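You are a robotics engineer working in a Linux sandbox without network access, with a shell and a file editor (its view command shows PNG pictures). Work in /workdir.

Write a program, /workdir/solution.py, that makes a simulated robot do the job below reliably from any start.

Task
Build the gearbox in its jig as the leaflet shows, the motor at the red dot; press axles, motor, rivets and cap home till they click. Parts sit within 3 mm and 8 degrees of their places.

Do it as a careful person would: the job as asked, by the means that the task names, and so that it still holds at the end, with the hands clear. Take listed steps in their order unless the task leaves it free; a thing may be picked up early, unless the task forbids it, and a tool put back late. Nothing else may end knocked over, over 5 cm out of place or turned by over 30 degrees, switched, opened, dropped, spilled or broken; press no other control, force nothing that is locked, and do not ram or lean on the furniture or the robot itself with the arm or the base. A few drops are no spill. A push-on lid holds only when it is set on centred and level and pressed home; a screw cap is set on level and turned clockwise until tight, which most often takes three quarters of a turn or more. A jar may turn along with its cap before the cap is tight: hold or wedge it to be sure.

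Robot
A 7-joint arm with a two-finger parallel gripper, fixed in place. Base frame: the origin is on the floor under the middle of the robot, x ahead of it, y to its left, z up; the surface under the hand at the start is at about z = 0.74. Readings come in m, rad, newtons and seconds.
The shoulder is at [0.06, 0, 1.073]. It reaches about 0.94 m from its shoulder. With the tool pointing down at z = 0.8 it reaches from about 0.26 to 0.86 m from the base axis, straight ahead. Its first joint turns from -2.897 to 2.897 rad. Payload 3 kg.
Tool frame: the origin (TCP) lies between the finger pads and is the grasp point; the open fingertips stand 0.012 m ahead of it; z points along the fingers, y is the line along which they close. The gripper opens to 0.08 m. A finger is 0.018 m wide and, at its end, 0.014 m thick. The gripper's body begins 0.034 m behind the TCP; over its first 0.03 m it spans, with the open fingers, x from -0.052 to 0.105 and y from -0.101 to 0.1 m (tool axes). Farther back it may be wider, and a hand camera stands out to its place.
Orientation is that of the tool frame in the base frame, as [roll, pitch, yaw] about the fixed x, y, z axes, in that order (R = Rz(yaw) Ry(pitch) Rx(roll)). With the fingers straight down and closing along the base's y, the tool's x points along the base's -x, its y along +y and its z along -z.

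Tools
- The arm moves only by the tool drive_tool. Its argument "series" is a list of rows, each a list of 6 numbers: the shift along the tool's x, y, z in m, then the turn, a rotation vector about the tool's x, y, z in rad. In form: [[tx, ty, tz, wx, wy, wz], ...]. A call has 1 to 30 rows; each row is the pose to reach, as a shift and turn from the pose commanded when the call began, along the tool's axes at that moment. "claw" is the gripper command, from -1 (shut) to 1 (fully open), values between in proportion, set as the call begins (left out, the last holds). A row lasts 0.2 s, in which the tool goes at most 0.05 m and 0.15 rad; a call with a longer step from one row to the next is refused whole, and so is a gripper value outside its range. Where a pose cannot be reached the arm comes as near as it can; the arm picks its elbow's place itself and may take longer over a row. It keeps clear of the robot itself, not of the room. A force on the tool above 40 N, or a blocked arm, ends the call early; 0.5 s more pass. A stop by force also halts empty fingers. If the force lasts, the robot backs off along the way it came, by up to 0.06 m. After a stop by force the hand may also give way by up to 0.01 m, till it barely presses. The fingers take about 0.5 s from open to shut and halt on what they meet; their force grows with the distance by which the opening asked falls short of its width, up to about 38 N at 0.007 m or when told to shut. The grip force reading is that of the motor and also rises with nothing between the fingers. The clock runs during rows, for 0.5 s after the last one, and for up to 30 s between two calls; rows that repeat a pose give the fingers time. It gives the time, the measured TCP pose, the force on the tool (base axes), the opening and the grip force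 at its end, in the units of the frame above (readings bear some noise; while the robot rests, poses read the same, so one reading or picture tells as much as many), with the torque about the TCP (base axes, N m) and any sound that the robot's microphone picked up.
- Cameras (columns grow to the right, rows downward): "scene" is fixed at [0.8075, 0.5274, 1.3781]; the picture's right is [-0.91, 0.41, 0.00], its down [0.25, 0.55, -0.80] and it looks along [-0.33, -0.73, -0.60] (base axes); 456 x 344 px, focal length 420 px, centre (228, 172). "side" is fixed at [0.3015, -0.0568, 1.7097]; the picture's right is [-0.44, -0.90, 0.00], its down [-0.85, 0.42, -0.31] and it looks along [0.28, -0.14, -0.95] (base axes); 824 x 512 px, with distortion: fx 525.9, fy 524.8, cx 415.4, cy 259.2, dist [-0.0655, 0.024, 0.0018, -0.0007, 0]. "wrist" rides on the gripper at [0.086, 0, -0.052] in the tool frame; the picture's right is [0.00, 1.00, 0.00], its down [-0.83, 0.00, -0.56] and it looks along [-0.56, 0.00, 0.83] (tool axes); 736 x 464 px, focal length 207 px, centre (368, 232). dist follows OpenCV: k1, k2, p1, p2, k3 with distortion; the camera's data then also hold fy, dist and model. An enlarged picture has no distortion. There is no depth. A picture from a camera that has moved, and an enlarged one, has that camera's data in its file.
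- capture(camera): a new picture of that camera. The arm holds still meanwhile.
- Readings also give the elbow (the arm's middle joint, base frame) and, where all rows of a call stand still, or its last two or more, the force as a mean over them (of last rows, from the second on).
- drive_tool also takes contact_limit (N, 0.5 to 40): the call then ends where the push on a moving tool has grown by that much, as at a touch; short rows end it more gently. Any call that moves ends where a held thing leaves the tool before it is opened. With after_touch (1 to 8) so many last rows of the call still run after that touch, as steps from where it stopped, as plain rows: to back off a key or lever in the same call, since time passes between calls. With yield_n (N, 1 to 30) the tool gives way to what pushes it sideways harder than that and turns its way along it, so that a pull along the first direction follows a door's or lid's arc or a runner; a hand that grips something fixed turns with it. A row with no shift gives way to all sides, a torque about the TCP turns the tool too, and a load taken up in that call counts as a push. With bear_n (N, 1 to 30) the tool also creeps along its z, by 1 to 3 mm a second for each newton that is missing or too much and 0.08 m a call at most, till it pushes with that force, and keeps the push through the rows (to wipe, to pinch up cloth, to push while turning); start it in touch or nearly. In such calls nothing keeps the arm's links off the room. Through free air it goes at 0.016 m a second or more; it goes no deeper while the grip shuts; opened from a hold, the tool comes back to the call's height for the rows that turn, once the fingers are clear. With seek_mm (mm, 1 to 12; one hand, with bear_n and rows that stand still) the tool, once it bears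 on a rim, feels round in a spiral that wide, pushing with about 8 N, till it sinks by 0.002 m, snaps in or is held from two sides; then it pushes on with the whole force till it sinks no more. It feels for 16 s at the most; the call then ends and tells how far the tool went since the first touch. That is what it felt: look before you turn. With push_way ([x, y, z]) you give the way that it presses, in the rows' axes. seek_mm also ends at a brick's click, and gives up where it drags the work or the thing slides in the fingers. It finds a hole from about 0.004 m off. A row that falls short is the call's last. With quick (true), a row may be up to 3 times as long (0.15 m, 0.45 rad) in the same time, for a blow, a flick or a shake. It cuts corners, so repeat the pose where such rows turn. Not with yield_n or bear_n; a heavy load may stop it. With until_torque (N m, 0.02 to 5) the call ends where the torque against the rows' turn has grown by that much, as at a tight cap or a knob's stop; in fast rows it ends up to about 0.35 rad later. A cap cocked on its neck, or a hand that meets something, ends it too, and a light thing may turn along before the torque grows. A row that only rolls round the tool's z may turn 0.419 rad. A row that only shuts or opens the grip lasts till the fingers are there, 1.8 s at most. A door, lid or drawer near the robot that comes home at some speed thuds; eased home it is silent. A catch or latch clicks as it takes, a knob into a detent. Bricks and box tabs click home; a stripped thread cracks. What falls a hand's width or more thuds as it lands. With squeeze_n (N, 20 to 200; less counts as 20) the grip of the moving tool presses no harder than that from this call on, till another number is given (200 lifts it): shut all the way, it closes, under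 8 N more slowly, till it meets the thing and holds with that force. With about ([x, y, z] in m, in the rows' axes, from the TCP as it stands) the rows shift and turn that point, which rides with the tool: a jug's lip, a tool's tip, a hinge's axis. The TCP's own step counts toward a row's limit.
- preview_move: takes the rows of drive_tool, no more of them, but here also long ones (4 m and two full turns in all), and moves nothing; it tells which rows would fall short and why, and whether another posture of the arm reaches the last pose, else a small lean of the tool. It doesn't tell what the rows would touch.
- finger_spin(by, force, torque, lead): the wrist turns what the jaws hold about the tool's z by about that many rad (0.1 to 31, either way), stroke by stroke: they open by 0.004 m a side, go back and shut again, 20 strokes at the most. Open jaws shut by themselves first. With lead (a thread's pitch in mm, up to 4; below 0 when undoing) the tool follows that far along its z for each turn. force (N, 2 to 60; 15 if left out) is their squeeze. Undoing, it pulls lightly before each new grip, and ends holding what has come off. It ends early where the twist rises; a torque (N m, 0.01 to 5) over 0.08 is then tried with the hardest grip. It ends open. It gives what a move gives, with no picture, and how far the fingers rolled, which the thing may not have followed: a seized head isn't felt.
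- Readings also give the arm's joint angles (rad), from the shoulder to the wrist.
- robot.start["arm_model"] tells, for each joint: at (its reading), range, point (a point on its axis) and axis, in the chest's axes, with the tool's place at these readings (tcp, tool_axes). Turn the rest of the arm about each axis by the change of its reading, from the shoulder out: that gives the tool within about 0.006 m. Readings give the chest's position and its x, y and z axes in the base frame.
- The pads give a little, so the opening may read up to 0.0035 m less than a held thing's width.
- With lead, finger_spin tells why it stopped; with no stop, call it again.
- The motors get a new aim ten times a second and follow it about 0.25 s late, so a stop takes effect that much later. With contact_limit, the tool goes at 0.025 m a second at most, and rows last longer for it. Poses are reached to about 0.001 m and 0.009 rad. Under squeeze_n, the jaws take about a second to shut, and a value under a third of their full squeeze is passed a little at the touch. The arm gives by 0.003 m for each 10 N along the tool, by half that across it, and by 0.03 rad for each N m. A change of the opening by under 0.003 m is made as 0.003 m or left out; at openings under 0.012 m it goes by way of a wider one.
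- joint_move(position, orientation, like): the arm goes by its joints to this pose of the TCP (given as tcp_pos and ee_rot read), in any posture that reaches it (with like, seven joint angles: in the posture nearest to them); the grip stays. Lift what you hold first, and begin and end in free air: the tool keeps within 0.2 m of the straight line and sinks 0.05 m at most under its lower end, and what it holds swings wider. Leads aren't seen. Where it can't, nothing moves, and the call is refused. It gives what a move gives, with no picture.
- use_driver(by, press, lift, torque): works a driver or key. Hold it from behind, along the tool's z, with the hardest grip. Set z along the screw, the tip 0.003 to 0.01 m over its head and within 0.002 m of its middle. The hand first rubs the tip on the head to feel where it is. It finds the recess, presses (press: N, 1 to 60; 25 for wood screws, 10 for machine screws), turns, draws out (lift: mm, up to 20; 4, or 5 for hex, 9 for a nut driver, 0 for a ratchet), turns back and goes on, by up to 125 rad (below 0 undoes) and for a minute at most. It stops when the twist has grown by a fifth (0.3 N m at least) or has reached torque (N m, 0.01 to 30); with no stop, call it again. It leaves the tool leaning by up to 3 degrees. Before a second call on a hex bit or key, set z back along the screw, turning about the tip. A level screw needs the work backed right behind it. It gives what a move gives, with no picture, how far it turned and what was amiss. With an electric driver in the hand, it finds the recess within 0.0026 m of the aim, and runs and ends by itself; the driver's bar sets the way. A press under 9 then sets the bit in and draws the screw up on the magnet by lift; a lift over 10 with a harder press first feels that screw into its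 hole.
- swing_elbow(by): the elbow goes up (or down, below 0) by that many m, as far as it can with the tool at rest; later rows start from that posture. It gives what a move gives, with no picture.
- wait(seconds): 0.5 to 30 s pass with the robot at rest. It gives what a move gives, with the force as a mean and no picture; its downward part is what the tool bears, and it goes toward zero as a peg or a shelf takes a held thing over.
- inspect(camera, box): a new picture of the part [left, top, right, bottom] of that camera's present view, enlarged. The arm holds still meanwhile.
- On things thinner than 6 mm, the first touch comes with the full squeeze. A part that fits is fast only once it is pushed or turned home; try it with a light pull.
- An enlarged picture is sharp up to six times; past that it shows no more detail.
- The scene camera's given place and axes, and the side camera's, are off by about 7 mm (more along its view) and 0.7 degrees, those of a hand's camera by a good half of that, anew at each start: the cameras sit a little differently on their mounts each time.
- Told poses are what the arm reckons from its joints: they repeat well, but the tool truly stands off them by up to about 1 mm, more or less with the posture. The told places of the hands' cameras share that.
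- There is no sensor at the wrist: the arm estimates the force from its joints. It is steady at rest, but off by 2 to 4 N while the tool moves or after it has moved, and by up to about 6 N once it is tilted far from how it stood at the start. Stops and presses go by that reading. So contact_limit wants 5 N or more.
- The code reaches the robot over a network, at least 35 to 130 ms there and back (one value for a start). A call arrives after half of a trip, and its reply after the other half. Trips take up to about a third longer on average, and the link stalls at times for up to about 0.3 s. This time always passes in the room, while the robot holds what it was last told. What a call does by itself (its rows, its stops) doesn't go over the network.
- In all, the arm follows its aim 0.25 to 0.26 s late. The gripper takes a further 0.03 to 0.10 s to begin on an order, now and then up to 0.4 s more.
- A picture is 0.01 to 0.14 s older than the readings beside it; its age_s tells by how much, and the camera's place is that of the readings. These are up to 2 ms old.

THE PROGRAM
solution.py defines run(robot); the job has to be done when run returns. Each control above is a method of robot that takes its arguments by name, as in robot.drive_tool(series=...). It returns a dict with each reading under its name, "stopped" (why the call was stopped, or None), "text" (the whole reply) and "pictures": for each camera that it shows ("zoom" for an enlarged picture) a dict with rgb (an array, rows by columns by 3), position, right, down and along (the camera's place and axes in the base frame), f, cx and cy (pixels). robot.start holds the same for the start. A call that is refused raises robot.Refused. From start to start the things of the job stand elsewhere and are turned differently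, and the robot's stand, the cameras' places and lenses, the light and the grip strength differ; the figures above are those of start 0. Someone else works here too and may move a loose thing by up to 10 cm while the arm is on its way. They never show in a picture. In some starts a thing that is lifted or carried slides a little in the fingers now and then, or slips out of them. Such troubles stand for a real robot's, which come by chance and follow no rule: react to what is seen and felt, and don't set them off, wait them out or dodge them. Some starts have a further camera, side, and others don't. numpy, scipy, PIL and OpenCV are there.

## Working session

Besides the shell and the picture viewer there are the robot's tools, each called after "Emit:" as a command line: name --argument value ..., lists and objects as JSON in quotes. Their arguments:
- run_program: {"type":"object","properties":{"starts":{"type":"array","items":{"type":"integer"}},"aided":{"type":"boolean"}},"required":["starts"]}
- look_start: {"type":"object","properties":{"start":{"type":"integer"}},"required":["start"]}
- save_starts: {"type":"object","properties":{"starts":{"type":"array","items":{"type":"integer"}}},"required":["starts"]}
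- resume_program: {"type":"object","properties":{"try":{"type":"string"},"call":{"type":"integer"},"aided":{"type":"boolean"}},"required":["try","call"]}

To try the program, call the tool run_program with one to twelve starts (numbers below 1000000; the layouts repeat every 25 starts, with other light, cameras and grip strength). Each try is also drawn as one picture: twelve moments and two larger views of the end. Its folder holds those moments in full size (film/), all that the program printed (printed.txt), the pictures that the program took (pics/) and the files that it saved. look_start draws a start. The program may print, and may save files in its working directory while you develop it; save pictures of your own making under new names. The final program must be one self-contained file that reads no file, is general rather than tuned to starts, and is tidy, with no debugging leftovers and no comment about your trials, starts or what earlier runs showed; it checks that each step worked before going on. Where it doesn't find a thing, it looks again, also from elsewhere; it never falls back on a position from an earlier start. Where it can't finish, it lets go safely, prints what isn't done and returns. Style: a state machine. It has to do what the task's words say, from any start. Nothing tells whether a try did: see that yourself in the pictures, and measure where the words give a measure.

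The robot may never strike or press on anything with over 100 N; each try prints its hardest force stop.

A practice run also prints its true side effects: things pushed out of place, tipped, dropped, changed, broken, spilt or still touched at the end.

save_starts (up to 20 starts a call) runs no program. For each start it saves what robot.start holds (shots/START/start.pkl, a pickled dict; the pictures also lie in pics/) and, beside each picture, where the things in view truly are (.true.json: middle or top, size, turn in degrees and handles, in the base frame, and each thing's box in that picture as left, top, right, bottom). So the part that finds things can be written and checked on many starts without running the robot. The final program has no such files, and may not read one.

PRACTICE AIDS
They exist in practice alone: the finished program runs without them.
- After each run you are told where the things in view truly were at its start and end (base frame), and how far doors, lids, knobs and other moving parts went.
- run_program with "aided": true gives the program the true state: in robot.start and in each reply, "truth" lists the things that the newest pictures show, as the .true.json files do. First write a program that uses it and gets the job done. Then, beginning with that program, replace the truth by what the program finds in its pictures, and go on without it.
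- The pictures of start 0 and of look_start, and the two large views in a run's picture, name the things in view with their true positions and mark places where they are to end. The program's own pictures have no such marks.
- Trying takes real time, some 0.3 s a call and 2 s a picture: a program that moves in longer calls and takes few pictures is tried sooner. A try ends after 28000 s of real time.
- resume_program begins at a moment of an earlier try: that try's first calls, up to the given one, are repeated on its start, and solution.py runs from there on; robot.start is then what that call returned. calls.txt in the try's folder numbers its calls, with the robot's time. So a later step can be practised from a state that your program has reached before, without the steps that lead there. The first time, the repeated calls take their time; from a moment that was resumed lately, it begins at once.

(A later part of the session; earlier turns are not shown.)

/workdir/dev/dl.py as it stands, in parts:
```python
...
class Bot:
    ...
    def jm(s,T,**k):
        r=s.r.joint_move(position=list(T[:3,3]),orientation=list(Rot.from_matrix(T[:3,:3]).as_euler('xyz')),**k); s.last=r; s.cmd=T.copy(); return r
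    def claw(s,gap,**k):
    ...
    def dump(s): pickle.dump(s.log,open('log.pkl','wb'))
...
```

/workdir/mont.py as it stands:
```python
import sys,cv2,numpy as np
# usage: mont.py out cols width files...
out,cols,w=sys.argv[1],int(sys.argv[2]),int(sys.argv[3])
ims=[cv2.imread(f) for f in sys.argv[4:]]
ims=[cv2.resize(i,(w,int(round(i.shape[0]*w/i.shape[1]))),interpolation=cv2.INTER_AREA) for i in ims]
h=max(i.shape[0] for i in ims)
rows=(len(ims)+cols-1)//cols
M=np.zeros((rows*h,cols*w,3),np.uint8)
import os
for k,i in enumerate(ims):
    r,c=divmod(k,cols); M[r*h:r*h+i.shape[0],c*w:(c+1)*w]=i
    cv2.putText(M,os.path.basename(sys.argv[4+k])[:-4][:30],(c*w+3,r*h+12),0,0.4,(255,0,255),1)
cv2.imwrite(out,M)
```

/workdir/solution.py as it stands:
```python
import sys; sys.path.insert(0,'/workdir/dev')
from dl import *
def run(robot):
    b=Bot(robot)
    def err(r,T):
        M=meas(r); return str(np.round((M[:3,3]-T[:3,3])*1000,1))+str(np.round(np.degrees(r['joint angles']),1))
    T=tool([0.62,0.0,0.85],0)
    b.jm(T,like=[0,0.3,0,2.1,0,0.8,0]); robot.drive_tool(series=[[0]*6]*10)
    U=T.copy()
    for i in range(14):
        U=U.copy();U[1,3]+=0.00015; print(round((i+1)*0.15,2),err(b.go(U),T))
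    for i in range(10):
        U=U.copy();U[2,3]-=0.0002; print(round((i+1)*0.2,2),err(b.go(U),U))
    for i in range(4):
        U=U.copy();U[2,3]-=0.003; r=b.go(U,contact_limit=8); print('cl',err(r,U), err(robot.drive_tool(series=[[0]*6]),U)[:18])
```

```bash
mkdir -p /workdir/src; cd /workdir
cat > src/a_head.py <<'E'
"""Builds the note feed gearbox in its jig, in the order of the leaflet."""
import itertools
import math

import cv2
import numpy as np
from scipy.optimize import minimize
from scipy.spatial.transform import Rotation

MM = 1e-3
DEG = math.pi / 180
EX, EY, EZ = np.eye(3)


# ---------------------------------------------------------------- poses

def unit(v):
    v = np.asarray(v, float)
    return v / (np.linalg.norm(v, axis=-1, keepdims=True) + 1e-12)


def rot(vec):
    return cv2.Rodrigues(np.asarray(vec, float))[0]


def rotvec(R):
    return Rotation.from_matrix(R[:3, :3]).as_rotvec()


def pose(p=(0, 0, 0), R=None):
    T = np.eye(4)
    T[:3, 3] = p
    if R is not None:
        T[:3, :3] = R
    return T


def flat_pose(x, y, z, yaw):
    return pose((x, y, z), rot(EZ * yaw))


def inv(T):
    return pose(-T[:3, :3].T @ T[:3, 3], T[:3, :3].T)


def apply(T, points):
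    return np.asarray(points, float) @ T[:3, :3].T + T[:3, 3]


def at(T, x=0.0, y=0.0, z=0.0):
    """The place of a point that is given in mm in the frame T."""
    return apply(T, np.array([x, y, z]) * MM)


def moved(T, shift):
    return pose(T[:3, 3] + shift, T[:3, :3])


def nudged(T, step):
    """T shifted by step[:3] and turned by step[3:] about its origin, in the parent's axes."""
    return pose(T[:3, 3] + step[:3], rot(step[3:]) @ T[:3, :3])


def heading(T):
    return math.atan2(T[1, 0], T[0, 0])


def wrap(angle):
    return (angle + math.pi) % (2 * math.pi) - math.pi


def direction(angle):
    return np.array([math.cos(angle), math.sin(angle), 0.0])


def angle_between(a, b):
    return math.acos(np.clip(np.dot(unit(a), unit(b)), -1, 1))


def frame_along(z, x=None):
    """Axes whose z is given and whose x lies as near to the given one as it can."""
    z = unit(z)
    if x is None or np.linalg.norm(np.cross(z, unit(x))) < 1e-3:
        x = EX if abs(z[0]) < 0.8 else EY
    y = unit(np.cross(z, x))
    return np.column_stack([np.cross(y, z), y, z])


def distance(a, b):
    return float(np.linalg.norm(np.asarray(a) - np.asarray(b)))


E
cat > src/b_shape.py <<'E'
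# ---------------------------------------------------------------- solids

class Shape:
    """A rigid body made of upright cones and prisms. Sizes are given in mm and kept in m."""

    def __init__(self, spacing=1.5):
        self.spacing = spacing * MM
        self.cones = []
        self.prisms = []
        self.points = np.zeros((0, 3))
        self.tangents = np.zeros((0, 3))

    def _add(self, points, tangents):
        self.points = np.vstack([self.points, points])
        self.tangents = np.vstack([self.tangents, tangents])
        return self

    def ring(self, r, z, x=0.0, y=0.0):
        n = max(12, int(2 * math.pi * r * MM / self.spacing))
        a = np.arange(n) * 2 * math.pi / n
        radial = np.column_stack([np.cos(a), np.sin(a), 0 * a])
        return self._add((radial * r + (x, y, z)) * MM, np.cross(EZ, radial))

    def line(self, a, b):
        a, b = np.array(a) * MM, np.array(b) * MM
        n = max(1, int(distance(a, b) / self.spacing))
        t = (np.arange(n)[:, None] + 0.5) / n
        return self._add(a + t * (b - a), np.tile(unit(b - a), (n, 1)))

    def cone(self, r, z0, z1, x=0.0, y=0.0, r1=None, rims=(True, True), outline=True):
        r1 = r if r1 is None else r1
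        self.cones.append((x * MM, y * MM, r * MM, r1 * MM, z0 * MM, z1 * MM, outline))
        for drawn, radius, z in zip(rims, (r, r1), (z0, z1)):
            if drawn:
                self.ring(radius, z, x, y)
        return self

    def prism(self, corners, z0, z1, rims=(True, True), uprights=None):
        """Corners run counter-clockwise; uprights lists those whose upright edge shows."""
        corners = np.array(corners, float)
        following = np.roll(corners, -1, axis=0)
        normals = unit(np.column_stack([following[:, 1] - corners[:, 1], corners[:, 0] - following[:, 0]]))
        normals = np.vstack([np.column_stack([normals, 0 * normals[:, 0]]), -EZ, EZ])
        offsets = np.r_[(normals[:-2, :2] * corners).sum(1), -z0, z1] * MM
        self.prisms.append((normals, offsets, corners * MM, z0 * MM, z1 * MM))
        for i, (a, b) in enumerate(zip(corners, following)):
            for drawn, z in zip(rims, (z0, z1)):
                if drawn:
                    self.line((*a, z), (*b, z))
            if uprights is None or i in uprights:
                self.line((*a, z0), (*a, z1))
        return self

    def box(self, xs, ys, zs, **options):
        (x0, x1), (y0, y1) = sorted(xs), sorted(ys)
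        return self.prism([(x0, y0), (x1, y0), (x1, y1), (x0, y1)], *zs, **options)

    def edges(self, eye):
        """Points and tangents of all edges, with the cones' outlines as seen from eye."""
        points, tangents = [self.points], [self.tangents]
        for x, y, r0, r1, z0, z1, outline in self.cones:
            away = math.hypot(eye[0] - x, eye[1] - y)
            cosine = (r0 + (r1 - r0) * (eye[2] - z0) / (z1 - z0)) / max(away, 1e-9)
            if not outline or abs(cosine) > 0.97:
                continue
            n = max(1, int((z1 - z0) / self.spacing))
            t = (np.arange(n)[:, None] + 0.5) / n
            for side in (-1, 1):
                radial = direction(math.atan2(eye[1] - y, eye[0] - x) + side * math.acos(cosine))
                a, b = radial * r0 + (x, y, z0), radial * r1 + (x, y, z1)
                points.append(a + t * (b - a))
                tangents.append(np.tile(unit(b - a), (n, 1)))
        return np.vstack(points), np.vstack(tangents)

    def hides(self, points, eye, grow=-0.15 * MM):
        """Which of the points this body hides from eye."""
        ray = eye - points
        hidden = np.zeros(len(points), bool)
        rise = np.where(np.abs(ray[:, 2]) < 1e-9, 1e-9, ray[:, 2])
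        for x, y, r0, r1, z0, z1, _ in self.cones:
            ta, tb = (z0 - grow - points[:, 2]) / rise, (z1 + grow - points[:, 2]) / rise
            lo, hi = np.maximum(np.minimum(ta, tb), 0), np.minimum(np.maximum(ta, tb), 1)
            start = points[:, :2] - (x, y)
            nearest = -(start * ray[:, :2]).sum(1) / ((ray[:, :2] ** 2).sum(1) + 1e-12)
            t = np.clip(nearest, lo, np.maximum(lo, hi))
            radius = r0 + (r1 - r0) * np.clip((points[:, 2] + t * rise - z0) / (z1 - z0), 0, 1)
            hidden |= (lo < hi) & (np.linalg.norm(start + t[:, None] * ray[:, :2], axis=1) < radius + grow)
        for normals, offsets, *_ in self.prisms:
            speed = ray @ normals.T
            speed[np.abs(speed) < 1e-12] = 1e-12
            t = (offsets + grow - points @ normals.T) / speed
            lo = np.where(speed < 0, t, 0).max(1).clip(0)
            hidden |= lo < np.where(speed > 0, t, 1).min(1).clip(None, 1)
        return hidden


E
cat > src/d_view.py <<'E'
# ---------------------------------------------------------------- pictures and model fitting

class View:
    """One picture with the camera that took it."""

    def __init__(self, picture):
        self.rgb = picture["rgb"]
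        self.size = self.rgb.shape[1::-1]
        self.f = picture["f"]
        self.centre = np.array([picture["cx"], picture["cy"]]) - 0.5
        axes = np.column_stack([picture["right"], picture["down"], picture["along"]])
        self.told = pose(picture["position"], Rotation.from_matrix(axes).as_matrix())
        self.pose = self.told
        self.hand = []
        self.tone = np.log(cv2.GaussianBlur(self.rgb.astype(np.float32), (0, 0), 0.7) + 14)

    @property
    def eye(self):
        return self.pose[:3, 3]

    def pixels(self, in_camera):
        return self.f * in_camera[..., :2] / np.maximum(in_camera[..., 2:], 1e-4) + self.centre

    def project(self, points):
        return self.pixels(apply(inv(self.pose), points))

    def rays(self, pixels):
        flat = (np.asarray(pixels, float) - self.centre) / self.f
        return np.concatenate([flat, np.ones_like(flat[..., :1])], -1) @ self.pose[:3, :3].T

    def on_level(self, pixels, z):
        rays = self.rays(pixels)
        return self.eye + rays * ((z - self.eye[2]) / np.minimum(rays[..., 2:], -1e-3))

    def holds(self, pixels, margin=2):
        return ((pixels > margin) & (pixels < np.array(self.size) - 1 - margin)).all(-1)


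def sample(image, pixels):
    pixels = np.ascontiguousarray(pixels, np.float32)
    return cv2.remap(image, pixels[..., 0], pixels[..., 1], cv2.INTER_LINEAR, borderMode=cv2.BORDER_REPLICATE)


def seen_edges(view, shape, T, others=(), camera=None):
    """The edge points of a shape at T that a view shows, with their pixels and their normals there."""
    camera = view.pose if camera is None else camera
    eye = apply(inv(T), camera[:3, 3])
    points, tangents = shape.edges(eye)
    to_camera = inv(camera) @ T
    pixels = view.pixels(apply(to_camera, points))
    keep = view.holds(pixels, 4) & ~shape.hides(points, eye)
    for other, place in itertools.chain(view.hand, others):
        relative = inv(place) @ T
        keep[keep] = ~other.hides(apply(relative, points[keep]), apply(relative, eye), 0.2 * MM)
    points, pixels = points[keep], pixels[keep]
    along = view.pixels(apply(to_camera, points + 1e-4 * tangents[keep])) - pixels
    length = np.linalg.norm(along, axis=1)
    keep = length > 0.25 * 1e-4 * view.f / np.linalg.norm(eye - points, axis=1)
    return points[keep], pixels[keep], (along / length[:, None])[keep][:, ::-1] * (1, -1)


def edge_profiles(view, pixels, normals, reach):
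    """How strong an edge is at each offset along each normal, from 0 to nearly 1."""
    step = max(0.5, reach / 24)
    offsets = np.arange(-math.ceil(reach / step), math.ceil(reach / step) + 1) * step
    across = normals[:, ::-1] * (1, -1)
    line = pixels[:, None] + offsets[None, :, None] * normals[:, None]
    half = max(0.8, step * 0.7) * normals[:, None]
    change = 0
    for side in (-2, -1, 0, 1, 2):
        shifted = line + side * across[:, None]
        change = change + sample(view.tone, shifted + half) - sample(view.tone, shifted - half)
    contrast = np.linalg.norm(change, axis=2) / 5
    return offsets, contrast


def fit_edges(scene, start, spread, widths):
    """Fits parameters so that model edges meet picture edges.

    scene(x) lists (view, shape, pose, others, camera pose); start and spread are the prior; widths are
    the search widths in mm, round by round. Returns the parameters and the share of edges that were met.
    """
    x = np.array(start, float)
    spread = np.asarray(spread, float)
    met = 0.0
    for width in widths:
        items = scene(x)
        probes = [scene(x + 1e-5 * e) for e in np.eye(len(x))]
        groups = []
        for k, (view, shape, T, others, camera) in enumerate(items):
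            points, pixels, normals = seen_edges(view, shape, T, others, camera)
            if len(points) < 4:
                continue
            scale = view.f * MM / np.median(apply(inv(camera) @ T, points)[:, 2])
            sigma = max(width * scale, 1.0)
            offsets, contrast = edge_profiles(view, pixels, normals, 2.5 * sigma)
            slopes = [((view.pixels(apply(inv(p[k][4]) @ p[k][2], points)) - pixels) * normals).sum(1) / 1e-5
                      for p in probes]
            groups.append((np.column_stack(slopes), *edge_peaks(offsets, contrast), np.full(len(points), sigma)))
        if not groups:
            return x, 0.0
        J, peaks, strength, sigma = (np.concatenate(g) for g in zip(*groups))
        step = np.zeros(len(x))
        for _ in range(4):
            miss = peaks - (J @ step)[:, None]
            likely = strength * np.exp(-0.5 * (miss / sigma[:, None]) ** 2)
            weights = likely / (likely.sum(1, keepdims=True) + 0.25)
            total = weights.sum(1) / sigma ** 2
            A = J.T @ (J * total[:, None]) + np.diag(spread ** -2.0)
            b = J.T @ ((weights * peaks).sum(1) / sigma ** 2) + (start - x) / spread ** 2
            step = np.linalg.solve(A, b)
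        x = x + step
        met = float(likely.max(1).mean())
    return x, met


def edge_peaks(offsets, contrast, count=4):
    """The strongest edges of each profile: their offsets, and their strengths from 0 to 1."""
    left, middle, right = contrast[:, :-2], contrast[:, 1:-1], contrast[:, 2:]
    height = np.where((middle >= left) & (middle > right), middle, 0)
    best = np.argsort(-height, axis=1)[:, :count]
    left, middle, right, height = (np.take_along_axis(a, best, 1) for a in (left, middle, right, height))
    shift = 0.5 * (left - right) / np.minimum(left - 2 * middle + right, -1e-6)
    places = offsets[best + 1] + np.clip(shift, -1, 1) * (offsets[1] - offsets[0])
    floor = 0.035 + 1.5 * np.percentile(contrast, 30)
    return places, height ** 3 / (height ** 3 + floor ** 3) * (0.7 + 0.3 * height / (height.max(1, keepdims=True) + 1e-6))


def fit_pose(views, shape, T, spread, widths, others=()):
    """Fits a shape's pose; spread is the prior in mm and degrees along and about the base's axes."""
    spread = np.r_[np.array(spread[:3]) * MM, np.array(spread[3:]) * DEG]
    x, met = fit_edges(lambda x: [(v, shape, nudged(T, x), others, v.pose) for v in views],
                       np.zeros(6), spread, widths)
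    return nudged(T, x), met


E
cat > build.py <<'E'
import glob,sys
src=''.join(open(f).read() for f in sorted(glob.glob('/workdir/src/*.py')))
open('/workdir/dev/sol.py','w').write(src)
if len(sys.argv)>1:
    extra=open(sys.argv[1]).read() if sys.argv[1]!='final' else ''
    open('/workdir/solution.py','w').write(src+extra)
E
python3 build.py; python3 mont.py m.png 4 400 runs/008_start0/{jig[0-4],jig7,case?,plate?,board?,fing[0-9]*}.png
```

```text
(no output)
```

View /workdir/m.png

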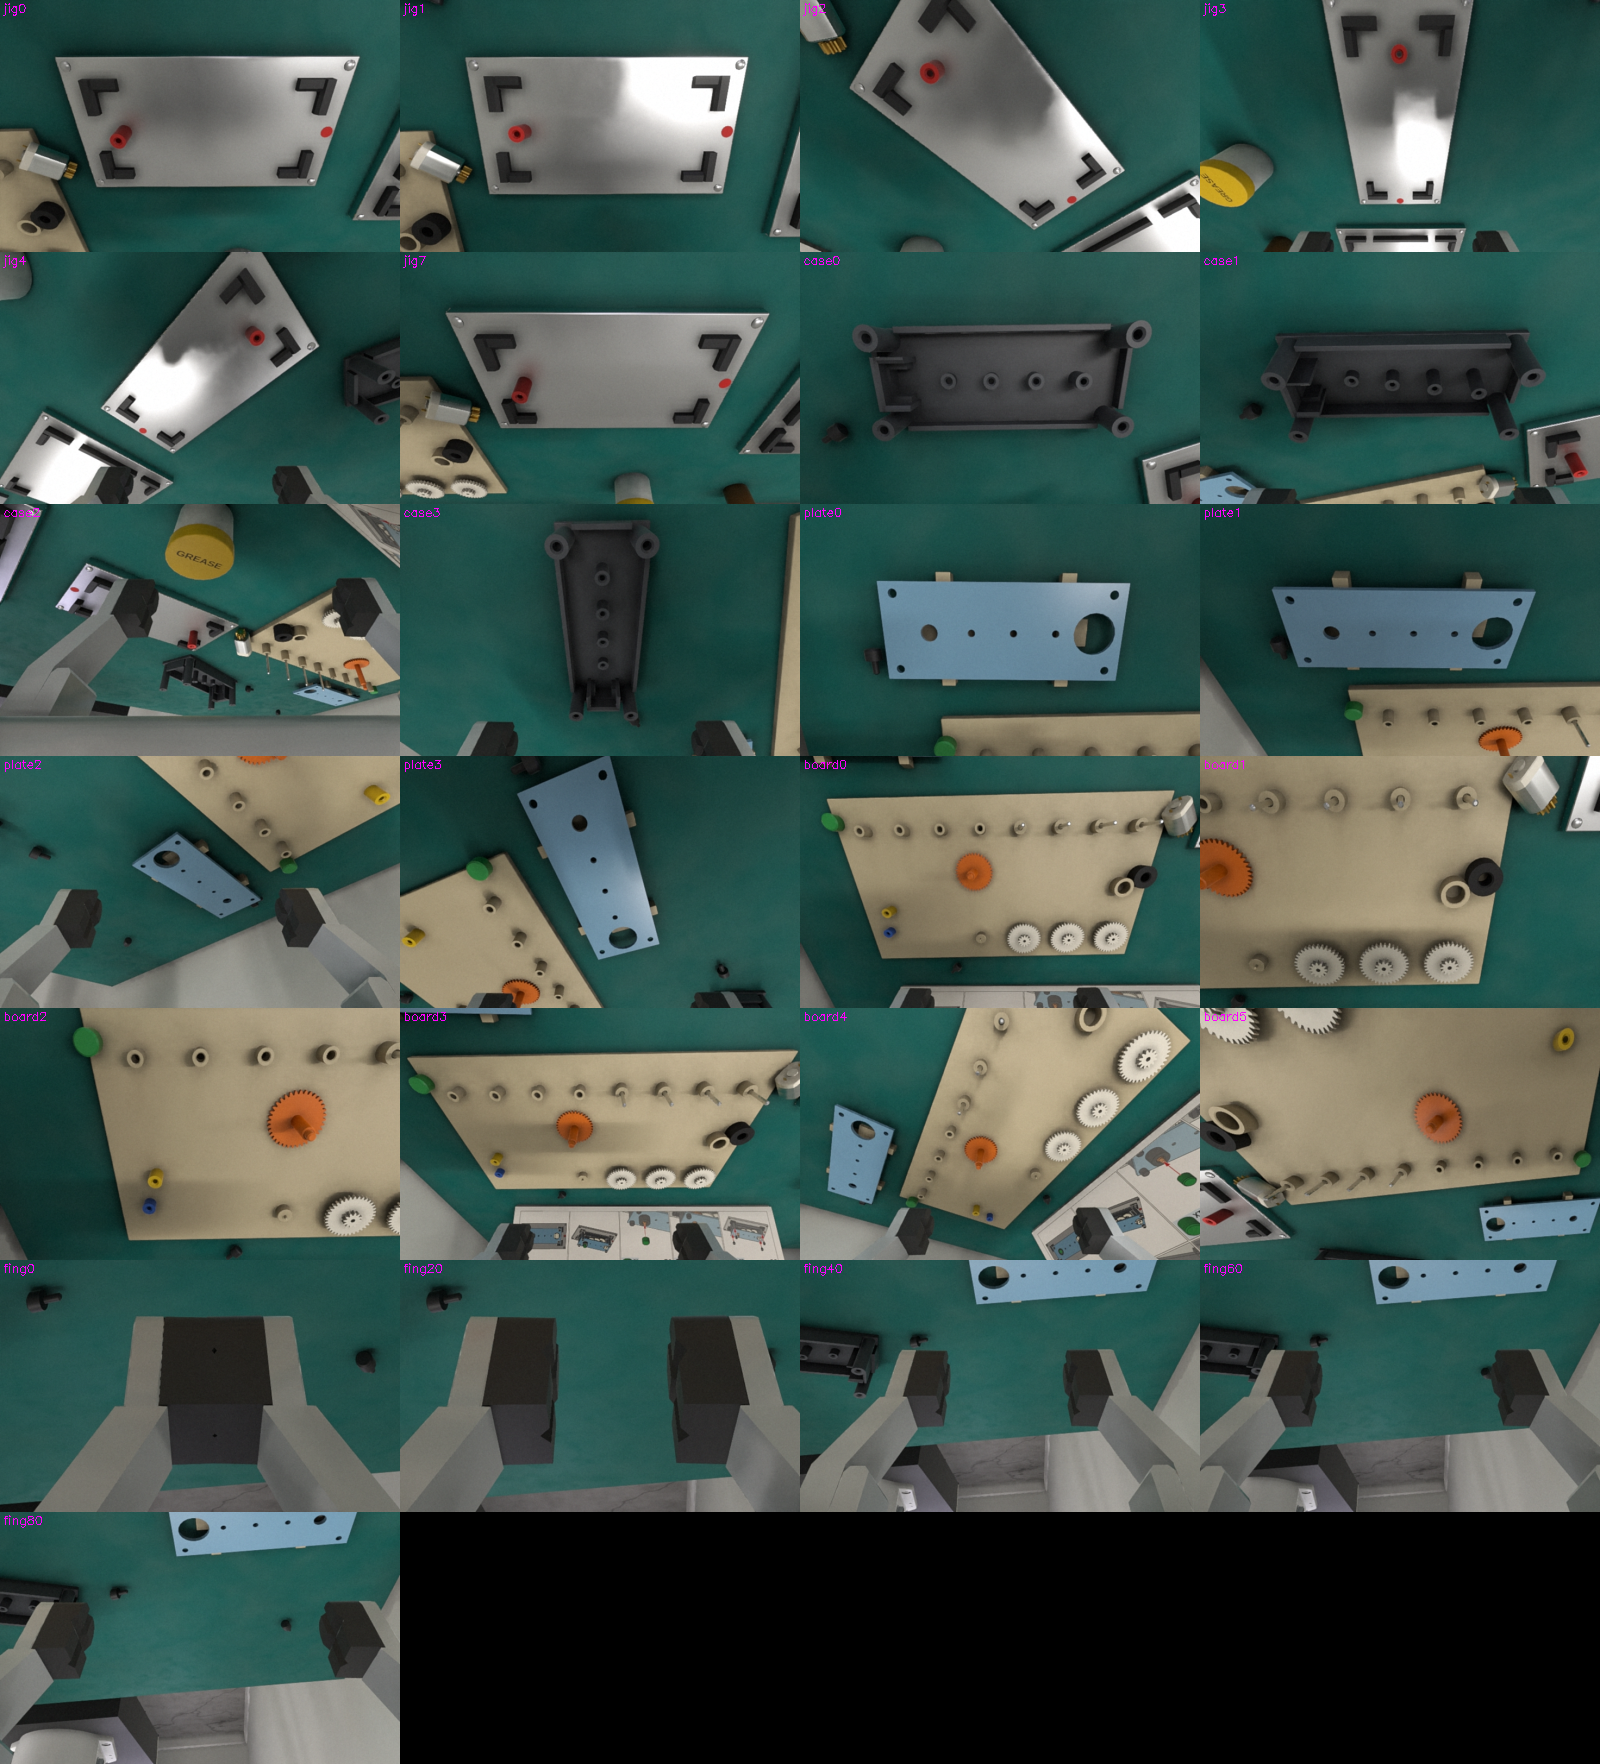

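```bash
cd /workdir; cat > dev/mt.py <<'E'
import sys; sys.path.insert(0,'/workdir/dev')
from sol import *
import pickle
np.set_printoptions(precision=3,suppress=True,linewidth=170)
def load(*runs,fix=None):
    V={}
    for r in runs:
        for e in pickle.load(open(f'/workdir/runs/{r}/log.pkl','rb')):
            v=View(e['pic']); v.T=e['T']; v.gap=e['gap']; v.q=e['q']; V[e['name']]=v
            if fix is not None: v.pose=v.told@fix
    return V
def ortho(v,T,z,xs,ys,res,gain=1,grid=10):
    X,Y=np.meshgrid(np.arange(xs[0],xs[1],res),np.arange(ys[1],ys[0],-res))
    P=apply(T,np.dstack([X,Y,0*X+z])*MM)
    im=sample(v.rgb,v.project(P))[:,:,::-1]
    im=np.clip(im*float(gain),0,255).astype(np.uint8).copy()
    for x in range(int(np.ceil(xs[0]/grid))*grid,int(xs[1])+1,grid):
        for y in range(int(np.ceil(ys[0]/grid))*grid,int(ys[1])+1,grid):
            c=(int(round((x-xs[0])/res)),int(round((ys[1]-y)/res)))
            cv2.drawMarker(im,c,(0,255,255) if x and y else (255,0,255),0,5,1)
    return im
def overlay(v,items,gain=1,up=1,crop=False):
    im=np.clip(v.rgb[:,:,::-1]*float(gain),0,255).astype(np.uint8).copy()
    im=cv2.resize(im,None,fx=up,fy=up,interpolation=cv2.INTER_CUBIC); allp=[]
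    for k,(s,T) in enumerate(items):
        p,px,n=seen_edges(v,s,T,[o for j,o in enumerate(items) if j!=k])
        for u in (px+0.5)*up-0.5: cv2.circle(im,(int(round(u[0]*16)),int(round(u[1]*16))),10,(255,0,255),-1,cv2.LINE_AA,4); allp.append(u)
    if crop and allp:
        a=np.maximum(np.min(allp,0)-30,0).astype(int); b=(np.max(allp,0)+30).astype(int); im=im[a[1]:b[1],a[0]:b[0]]
    return im
def tile(ims,cols,out='/workdir/m.png',w=None):
    if w: ims=[cv2.resize(i,None,fx=w/max(i.shape[1],i.shape[0]*1.0),fy=w/max(i.shape[1],i.shape[0]*1.0),interpolation=cv2.INTER_AREA) for i in ims]
    h=max(i.shape[0] for i in ims); w=max(i.shape[1] for i in ims); rows=(len(ims)+cols-1)//cols
    M=np.zeros((rows*h,cols*w,3),np.uint8)
    for k,i in enumerate(ims):
        r,c=divmod(k,cols); M[r*h:r*h+i.shape[0],c*w:c*w+i.shape[1]]=i
    cv2.imwrite(out,M)
def fit_dims(make,dims,free,views,T,widths,fixfree=False,fix=np.eye(4),Tspread=(3,3,3,.01,.01,3),jit=0.3):
    """dims are refitted by rebuilding the shape; each view has a small shift of its own"""
    dims=dict(dims); sp=np.r_[np.array(Tspread[:3])*MM,np.array(Tspread[3:])*DEG]
    nv=len(views); n=12+3*nv+len(free); x=np.zeros(n)
    spread=np.r_[sp,np.full(3,5e-3 if fixfree else 1e-7),np.full(3,1e-2 if fixfree else 1e-7),np.full(3*nv,jit*MM),np.full(len(free),2.0)]
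    def cam(x,k): return moved(views[k].told@fix@nudged(np.eye(4),x[6:12]),x[12+3*k:15+3*k])
    def D(x): return {**dims,**{f:dims[f]+x[12+3*nv+i] for i,f in enumerate(free)}}
    for w in widths:
        S=make(D(x)); Ss=[make(D(x+1e-6*np.eye(n)[12+3*nv+i])) for i in range(len(free))]
        G=[]
        for k,v in enumerate(views):
            To=nudged(T,x[:6]); C=cam(x,k); pts,px,nr=seen_edges(v,S,To,(),C)
            if len(pts)<4: continue
            eye=apply(inv(To),C[:3,3]); allp=S.edges(eye)[0]
            idx=[int(np.argmin(((allp-p)**2).sum(1))) for p in pts]
            J=np.zeros((len(pts),n))
            for i in list(range(12))+list(range(12+3*k,15+3*k)):
                y=x+1e-6*np.eye(n)[i]; J[:,i]=((v.pixels(apply(inv(cam(y,k))@nudged(T,y[:6]),pts))-px)*nr).sum(1)/1e-6
            for i,s in enumerate(Ss):
                a=s.edges(eye)[0]
                if len(a)==len(allp): J[:,12+3*nv+i]=((v.pixels(apply(inv(C)@To,a[idx]))-px)*nr).sum(1)/1e-6
            sc=v.f*MM/np.median(apply(inv(C)@To,pts)[:,2]); sg=max(w*sc,1.)
            o,c=edge_profiles(v,px,nr,2.5*sg); G.append((J,*edge_peaks(o,c),np.full(len(pts),sg)))
        J,pk,st,sg=(np.concatenate(g) for g in zip(*G)); step=np.zeros(n)
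        for _ in range(5):
            lk=st*np.exp(-.5*((pk-(J@step)[:,None])/sg[:,None])**2); W=lk/(lk.sum(1,keepdims=True)+.25)
            A=J.T@(J*(W.sum(1)/sg**2)[:,None])+np.diag(spread**-2.); step=np.linalg.solve(A,J.T@((W*pk).sum(1)/sg**2)-x/spread**2)
        x=x+step
    sd=np.sqrt(np.diag(np.linalg.inv(A)))
    print('met',round(lk.max(1).mean(),2),{f:(round(D(x)[f],2),round(sd[12+3*nv+i],2)) for i,f in enumerate(free)})
    To=nudged(T,x[:6]); print('pose',To[:3,3]*1000,rotvec(To)/DEG,'jitter',np.round(x[12:12+3*nv]*1000,2))
    if fixfree: print('fix',x[6:9]*1000,x[9:12]/DEG,'sd',sd[6:9]*1000,sd[9:12]/DEG)
    for k,v in enumerate(views): v.pose=cam(x,k)
    return D(x),To,fix@nudged(np.eye(4),x[6:12])
E
cat > /tmp/a.py <<'E'
import sys; sys.path.insert(0,'/workdir/dev')
from mt import *
V=load('008_start0','007_start0')
for n in ['jig0','jig3','plate0','case_top']: print(n,(inv(V[n].T)@V[n].told)[:3])
P=flat_pose(.569,-.345,.749,-91*DEG); C=flat_pose(.498,-.107,.74,71*DEG); J=flat_pose(.618,.045,.74,-90*DEG); B=flat_pose(.70,-.23,.74,-89*DEG)
tile([ortho(V['plate0'],P,3,(-80,80),(-45,45),.2),ortho(V['case0'],C,3,(-80,80),(-45,45),.2,2.5),ortho(V['jig1'],J,8,(-100,100),(-56,56),.25),ortho(V['board0'],B,6,(-170,170),(-95,95),.425)],2)
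E
python3 /tmp/a.py
```

```text
jig0 [[ 0.001 -0.826 -0.564  0.087]
 [ 1.     0.001 -0.     0.001]
 [ 0.001 -0.564  0.826 -0.053]]
jig3 [[-0.001 -0.828 -0.561  0.086]
 [ 1.     0.001 -0.002  0.   ]
 [ 0.002 -0.561  0.828 -0.053]]
plate0 [[-0.001 -0.826 -0.563  0.087]
 [ 1.    -0.001 -0.     0.001]
 [-0.    -0.563  0.826 -0.053]]
case_top [[-0.001 -0.826 -0.564  0.087]
 [ 1.    -0.    -0.     0.001]
 [ 0.    -0.564  0.826 -0.053]]
```

View /workdir/m.png

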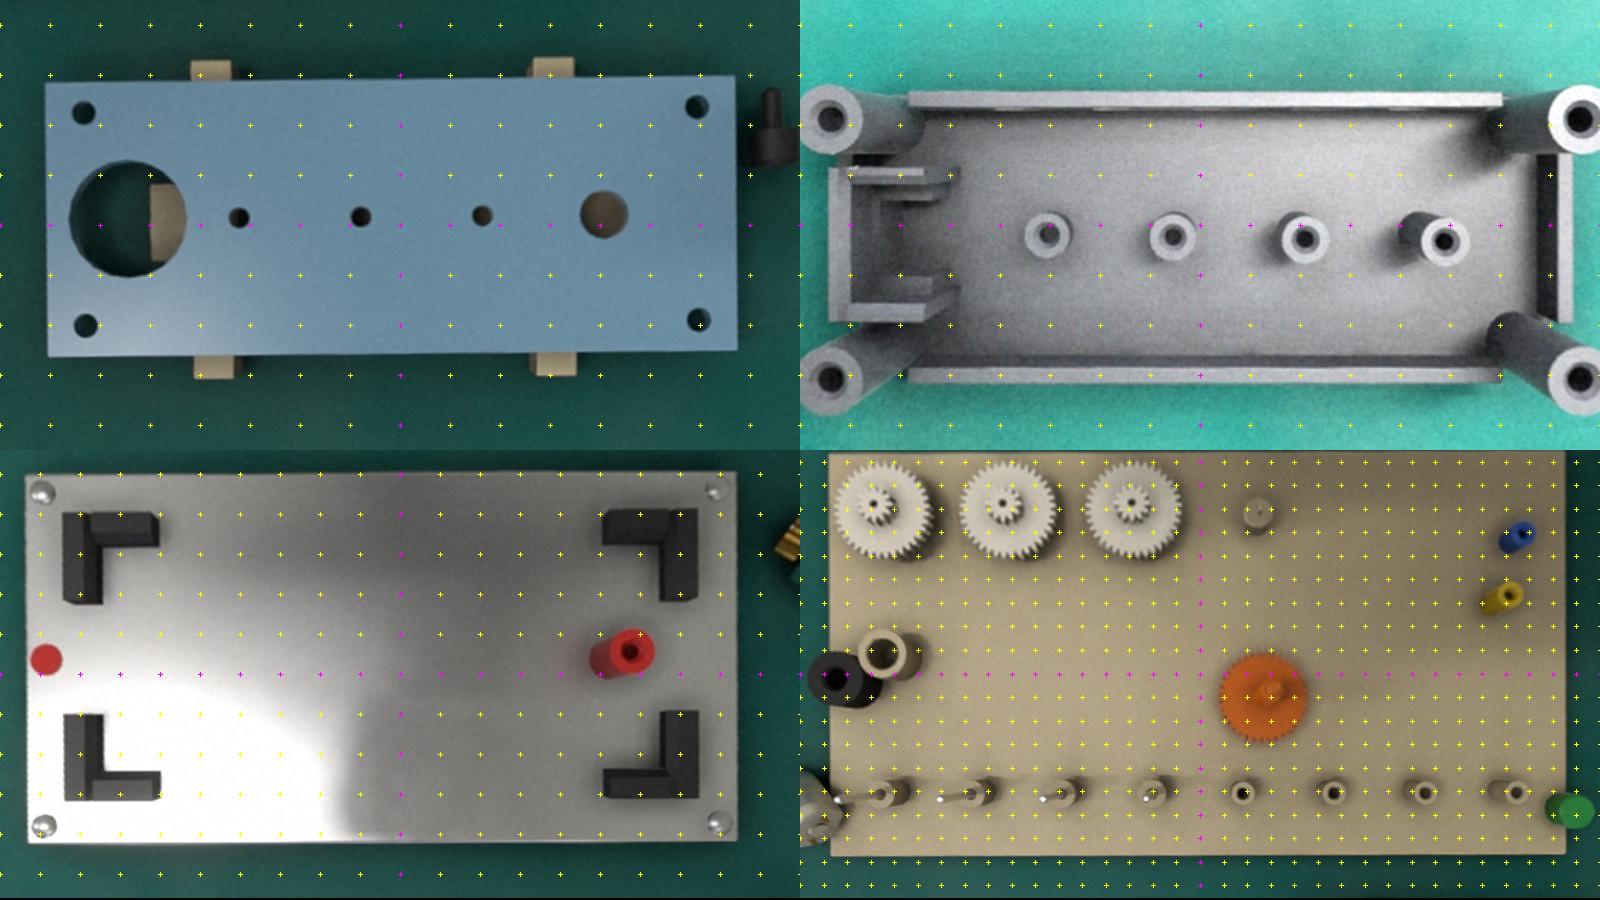

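```bash
cd /workdir; cat > /tmp/a.py <<'E'
import sys; sys.path.insert(0,'/workdir/dev')
from mt import *
V=load('008_start0','007_start0')
P=flat_pose(.569+.002,-.345+.0017,.7485,-90.4*DEG)
def plate(d):
    s=Shape(1.0).box((-d['L'],d['L']),(-d['W'],d['W']),(0,d['t']))
    for a in(-1,1):
        for b in(-1,1): s.ring(d['rr'],d['t'],a*d['px'],b*d['py'])
    for i in range(3): s.ring(d['ra'],d['t'],d['a0']+i*d['da'])
    s.ring(d['rs'],d['t'],d['xs']); s.ring(d['rm'],d['t'],d['xm'])
    return s
d=dict(L=68,W=27,t=3,rr=2.4,px=60.5,py=21,ra=2.1,a0=-30,da=24,rs=4.7,xs=42,rm=11.5,xm=-52)
vs=[V[n] for n in['plate0','plate1','plate2','plate3','plate_top','plate_obl']]
d,P,fix=fit_dims(plate,d,[],vs,P,[3,3,2,2,1.5,1,1],True)
d,P,fix=fit_dims(plate,d,[k for k in d],vs,P,[1,.6,.4,.3,.2,.15],True,fix)
print(fix); pickle.dump(fix,open('/workdir/dev/fix0.pkl','wb'))
tile([overlay(v,[(plate(d),P)],crop=True) for v in vs[:4]],2,w=500)
E
python3 /tmp/a.py
```

```text
met 0.94 {}
pose [ 569.496 -345.081  748.967] [  0.002  -0.001 -90.567] jitter [-0.02 -0.12 -0.32 -0.   -0.3  -0.28 -0.12 -0.18  0.25  0.38 -0.16 -0.11 -0.47  0.32  0.2   0.25  0.46  0.25]
fix [-2.654 -1.431  2.261] [0.152 0.305 0.197] sd [0.443 0.591 0.772] [0.07  0.127 0.159]
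met 0.85 {'L': (np.float64(68.46), np.float64(0.22)), 'W': (np.float64(27.34), np.float64(0.09)), 't': (np.float64(3.1), np.float64(0.04)), 'rr': (np.float64(2.1), np.float64(0.02)), 'px': (np.float64(60.71), np.float64(0.2)), 'py': (np.float64(21.08), np.float64(0.07)), 'ra': (np.float64(1.71), np.float64(0.03)), 'a0': (np.float64(-30.18), np.float64(0.12)), 'da': (np.float64(24.08), np.float64(0.09)), 'rs': (np.float64(4.53), np.float64(0.03)), 'xs': (np.float64(42.14), np.float64(0.14)), 'rm': (np.float64(11.45), np.float64(0.04)), 'xm': (np.float64(-52.18), np.float64(0.17))}
pose [ 569.154 -345.19   749.496] [  0.001  -0.003 -90.558] jitter [-0.03 -0.17 -0.23 -0.08 -0.32 -0.07  0.06 -0.03  0.04  0.06  0.05  0.03 -0.    0.16  0.37  0.01  0.31 -0.15]
fix [ 0.81  -0.376 -2.084] [-0.202 -0.297 -0.124] sd [0.324 0.541 1.006] [0.034 0.083 0.115]
[[ 1.    -0.001  0.    -0.002]
 [ 0.001  1.     0.001 -0.002]
 [-0.    -0.001  1.     0.   ]
 [ 0.     0.     0.     1.   ]]
```

```bash
cd /workdir; python3 - <<'E'
import re
p='src/d_view.py'; s=open(p).read()
s=s.replace("self.tone = np.log(cv2.GaussianBlur(self.rgb.astype(np.float32), (0, 0), 0.7) + 14)","self.smooth = cv2.GaussianBlur(self.rgb.astype(np.float32), (0, 0), 0.7)")
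a=s.index("def edge_profiles"); b=s.index("def fit_edges")
s=s[:a]+'''def edge_peaks(view, pixels, normals, reach, count=4):
    """The strongest edges along each normal: their offsets in pixels, and their strengths from 0 to 1."""
    step = max(0.5, reach / 24)
    offsets = np.arange(-math.ceil(reach / step) - 2, math.ceil(reach / step) + 3) * step
    line = pixels[:, None] + offsets[None, :, None] * normals[:, None]
    across = (normals[:, ::-1] * (1, -1))[:, None]
    colour = sum(sample(view.smooth, line + side * across) for side in (-2, -1, 0, 1, 2)) / 5
    colour = cv2.GaussianBlur(colour, (5, 1), 0.9)
    change = np.linalg.norm(colour[:, 2:] - colour[:, :-2], axis=2) / min(step, 1.0)
    relative = change / (colour[:, 1:-1].mean(2) + 20)
    left, middle, right = change[:, :-2], change[:, 1:-1], change[:, 2:]
    height = np.where((middle >= left) & (middle > right), relative[:, 1:-1], 0)
    best = np.argsort(-height, axis=1)[:, :count]
    left, middle, right, height = (np.take_along_axis(a, best, 1) for a in (left, middle, right, height))
    shift = 0.5 * (left - right) / np.minimum(left - 2 * middle + right, -1e-6)
    floor = 0.035 + 1.5 * np.percentile(relative, 25)
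    strength = height ** 3 / (height ** 3 + floor ** 3) * (0.7 + 0.3 * height / (height.max(1, keepdims=True) + 1e-6))
    return offsets[best + 2] + np.clip(shift, -1, 1) * step, strength


'''+s[b:]
a=s.index("def edge_peaks(offsets"); b=s.index("def fit_pose")
s=s[:a]+s[b:]
s=s.replace("            offsets, contrast = edge_profiles(view, pixels, normals, 2.5 * sigma)\n","")
s=s.replace("groups.append((np.column_stack(slopes), *edge_peaks(offsets, contrast), np.full(len(points), sigma)))","groups.append((np.column_stack(slopes), *edge_peaks(view, pixels, normals, 2.5 * sigma),\n                           np.full(len(points), sigma)))")
open(p,'w').write(s)
p='dev/mt.py'; s=open(p).read()
s=s.replace("o,c=edge_profiles(v,px,nr,2.5*sg); G.append((J,*edge_peaks(o,c),","G.append((J,*edge_peaks(v,px,nr,2.5*sg),")
s=s.replace("{f:(round(D(x)[f],2),round(sd[12+3*nv+i],2)) for i,f in enumerate(free)}","' '.join(f'{f}={D(x)[f]:.2f}({sd[12+3*nv+i]:.2f})' for i,f in enumerate(free))")
s=s.replace(",'jitter',np.round(x[12:12+3*nv]*1000,2))",",'jitter max',np.abs(x[12:12+3*nv]*1000).max().round(2))")
open(p,'w').write(s)
E
python3 build.py; python3 /tmp/a.py; cat > /tmp/b.py <<'E'
import sys; sys.path.insert(0,'/workdir/dev')
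from mt import *
fix=pickle.load(open('/workdir/dev/fix0.pkl','rb'))
V=load('008_start0','007_start0',fix=fix)
C=flat_pose(.498,-.107,.74,71*DEG); J=flat_pose(.622,.047,.74,-89.7*DEG)
tile([ortho(V['case1'],C,3,(-85,85),(-30,75),.2,2.5),ortho(V['case_obl'],C,3,(-100,70),(-75,40),.2,3),cv2.resize(V['case3'].rgb[280:464,280:460,::-1]*3,None,fx=3,fy=3,interpolation=cv2.INTER_CUBIC),cv2.resize(V['jig7'].rgb[100:330,540:720,::-1],None,fx=2.5,fy=2.5,interpolation=cv2.INTER_CUBIC)],2)
E
python3 /tmp/b.py
```

```text
met 0.96 
pose [ 569.33  -345.121  749.066] [  0.     -0.003 -90.548] jitter max 0.37
fix [-2.362 -1.633  1.789] [0.091 0.208 0.106] sd [0.443 0.591 0.772] [0.069 0.127 0.158]
met 0.94 L=68.29(0.22) W=27.21(0.09) t=3.01(0.04) rr=2.25(0.02) px=60.65(0.20) py=21.07(0.07) ra=1.90(0.03) a0=-30.14(0.12) da=24.05(0.09) rs=4.65(0.03) xs=42.07(0.14) rm=11.57(0.04) xm=-52.15(0.17)
pose [ 569.11  -345.183  749.501] [ -0.002  -0.007 -90.552] jitter max 0.35
fix [ 0.543 -0.212 -1.478] [-0.136 -0.206 -0.048] sd [0.321 0.542 1.005] [0.034 0.082 0.113]
[[ 1.    -0.001  0.    -0.002]
 [ 0.001  1.     0.001 -0.002]
 [-0.    -0.001  1.     0.   ]
 [ 0.     0.     0.     1.   ]]
```

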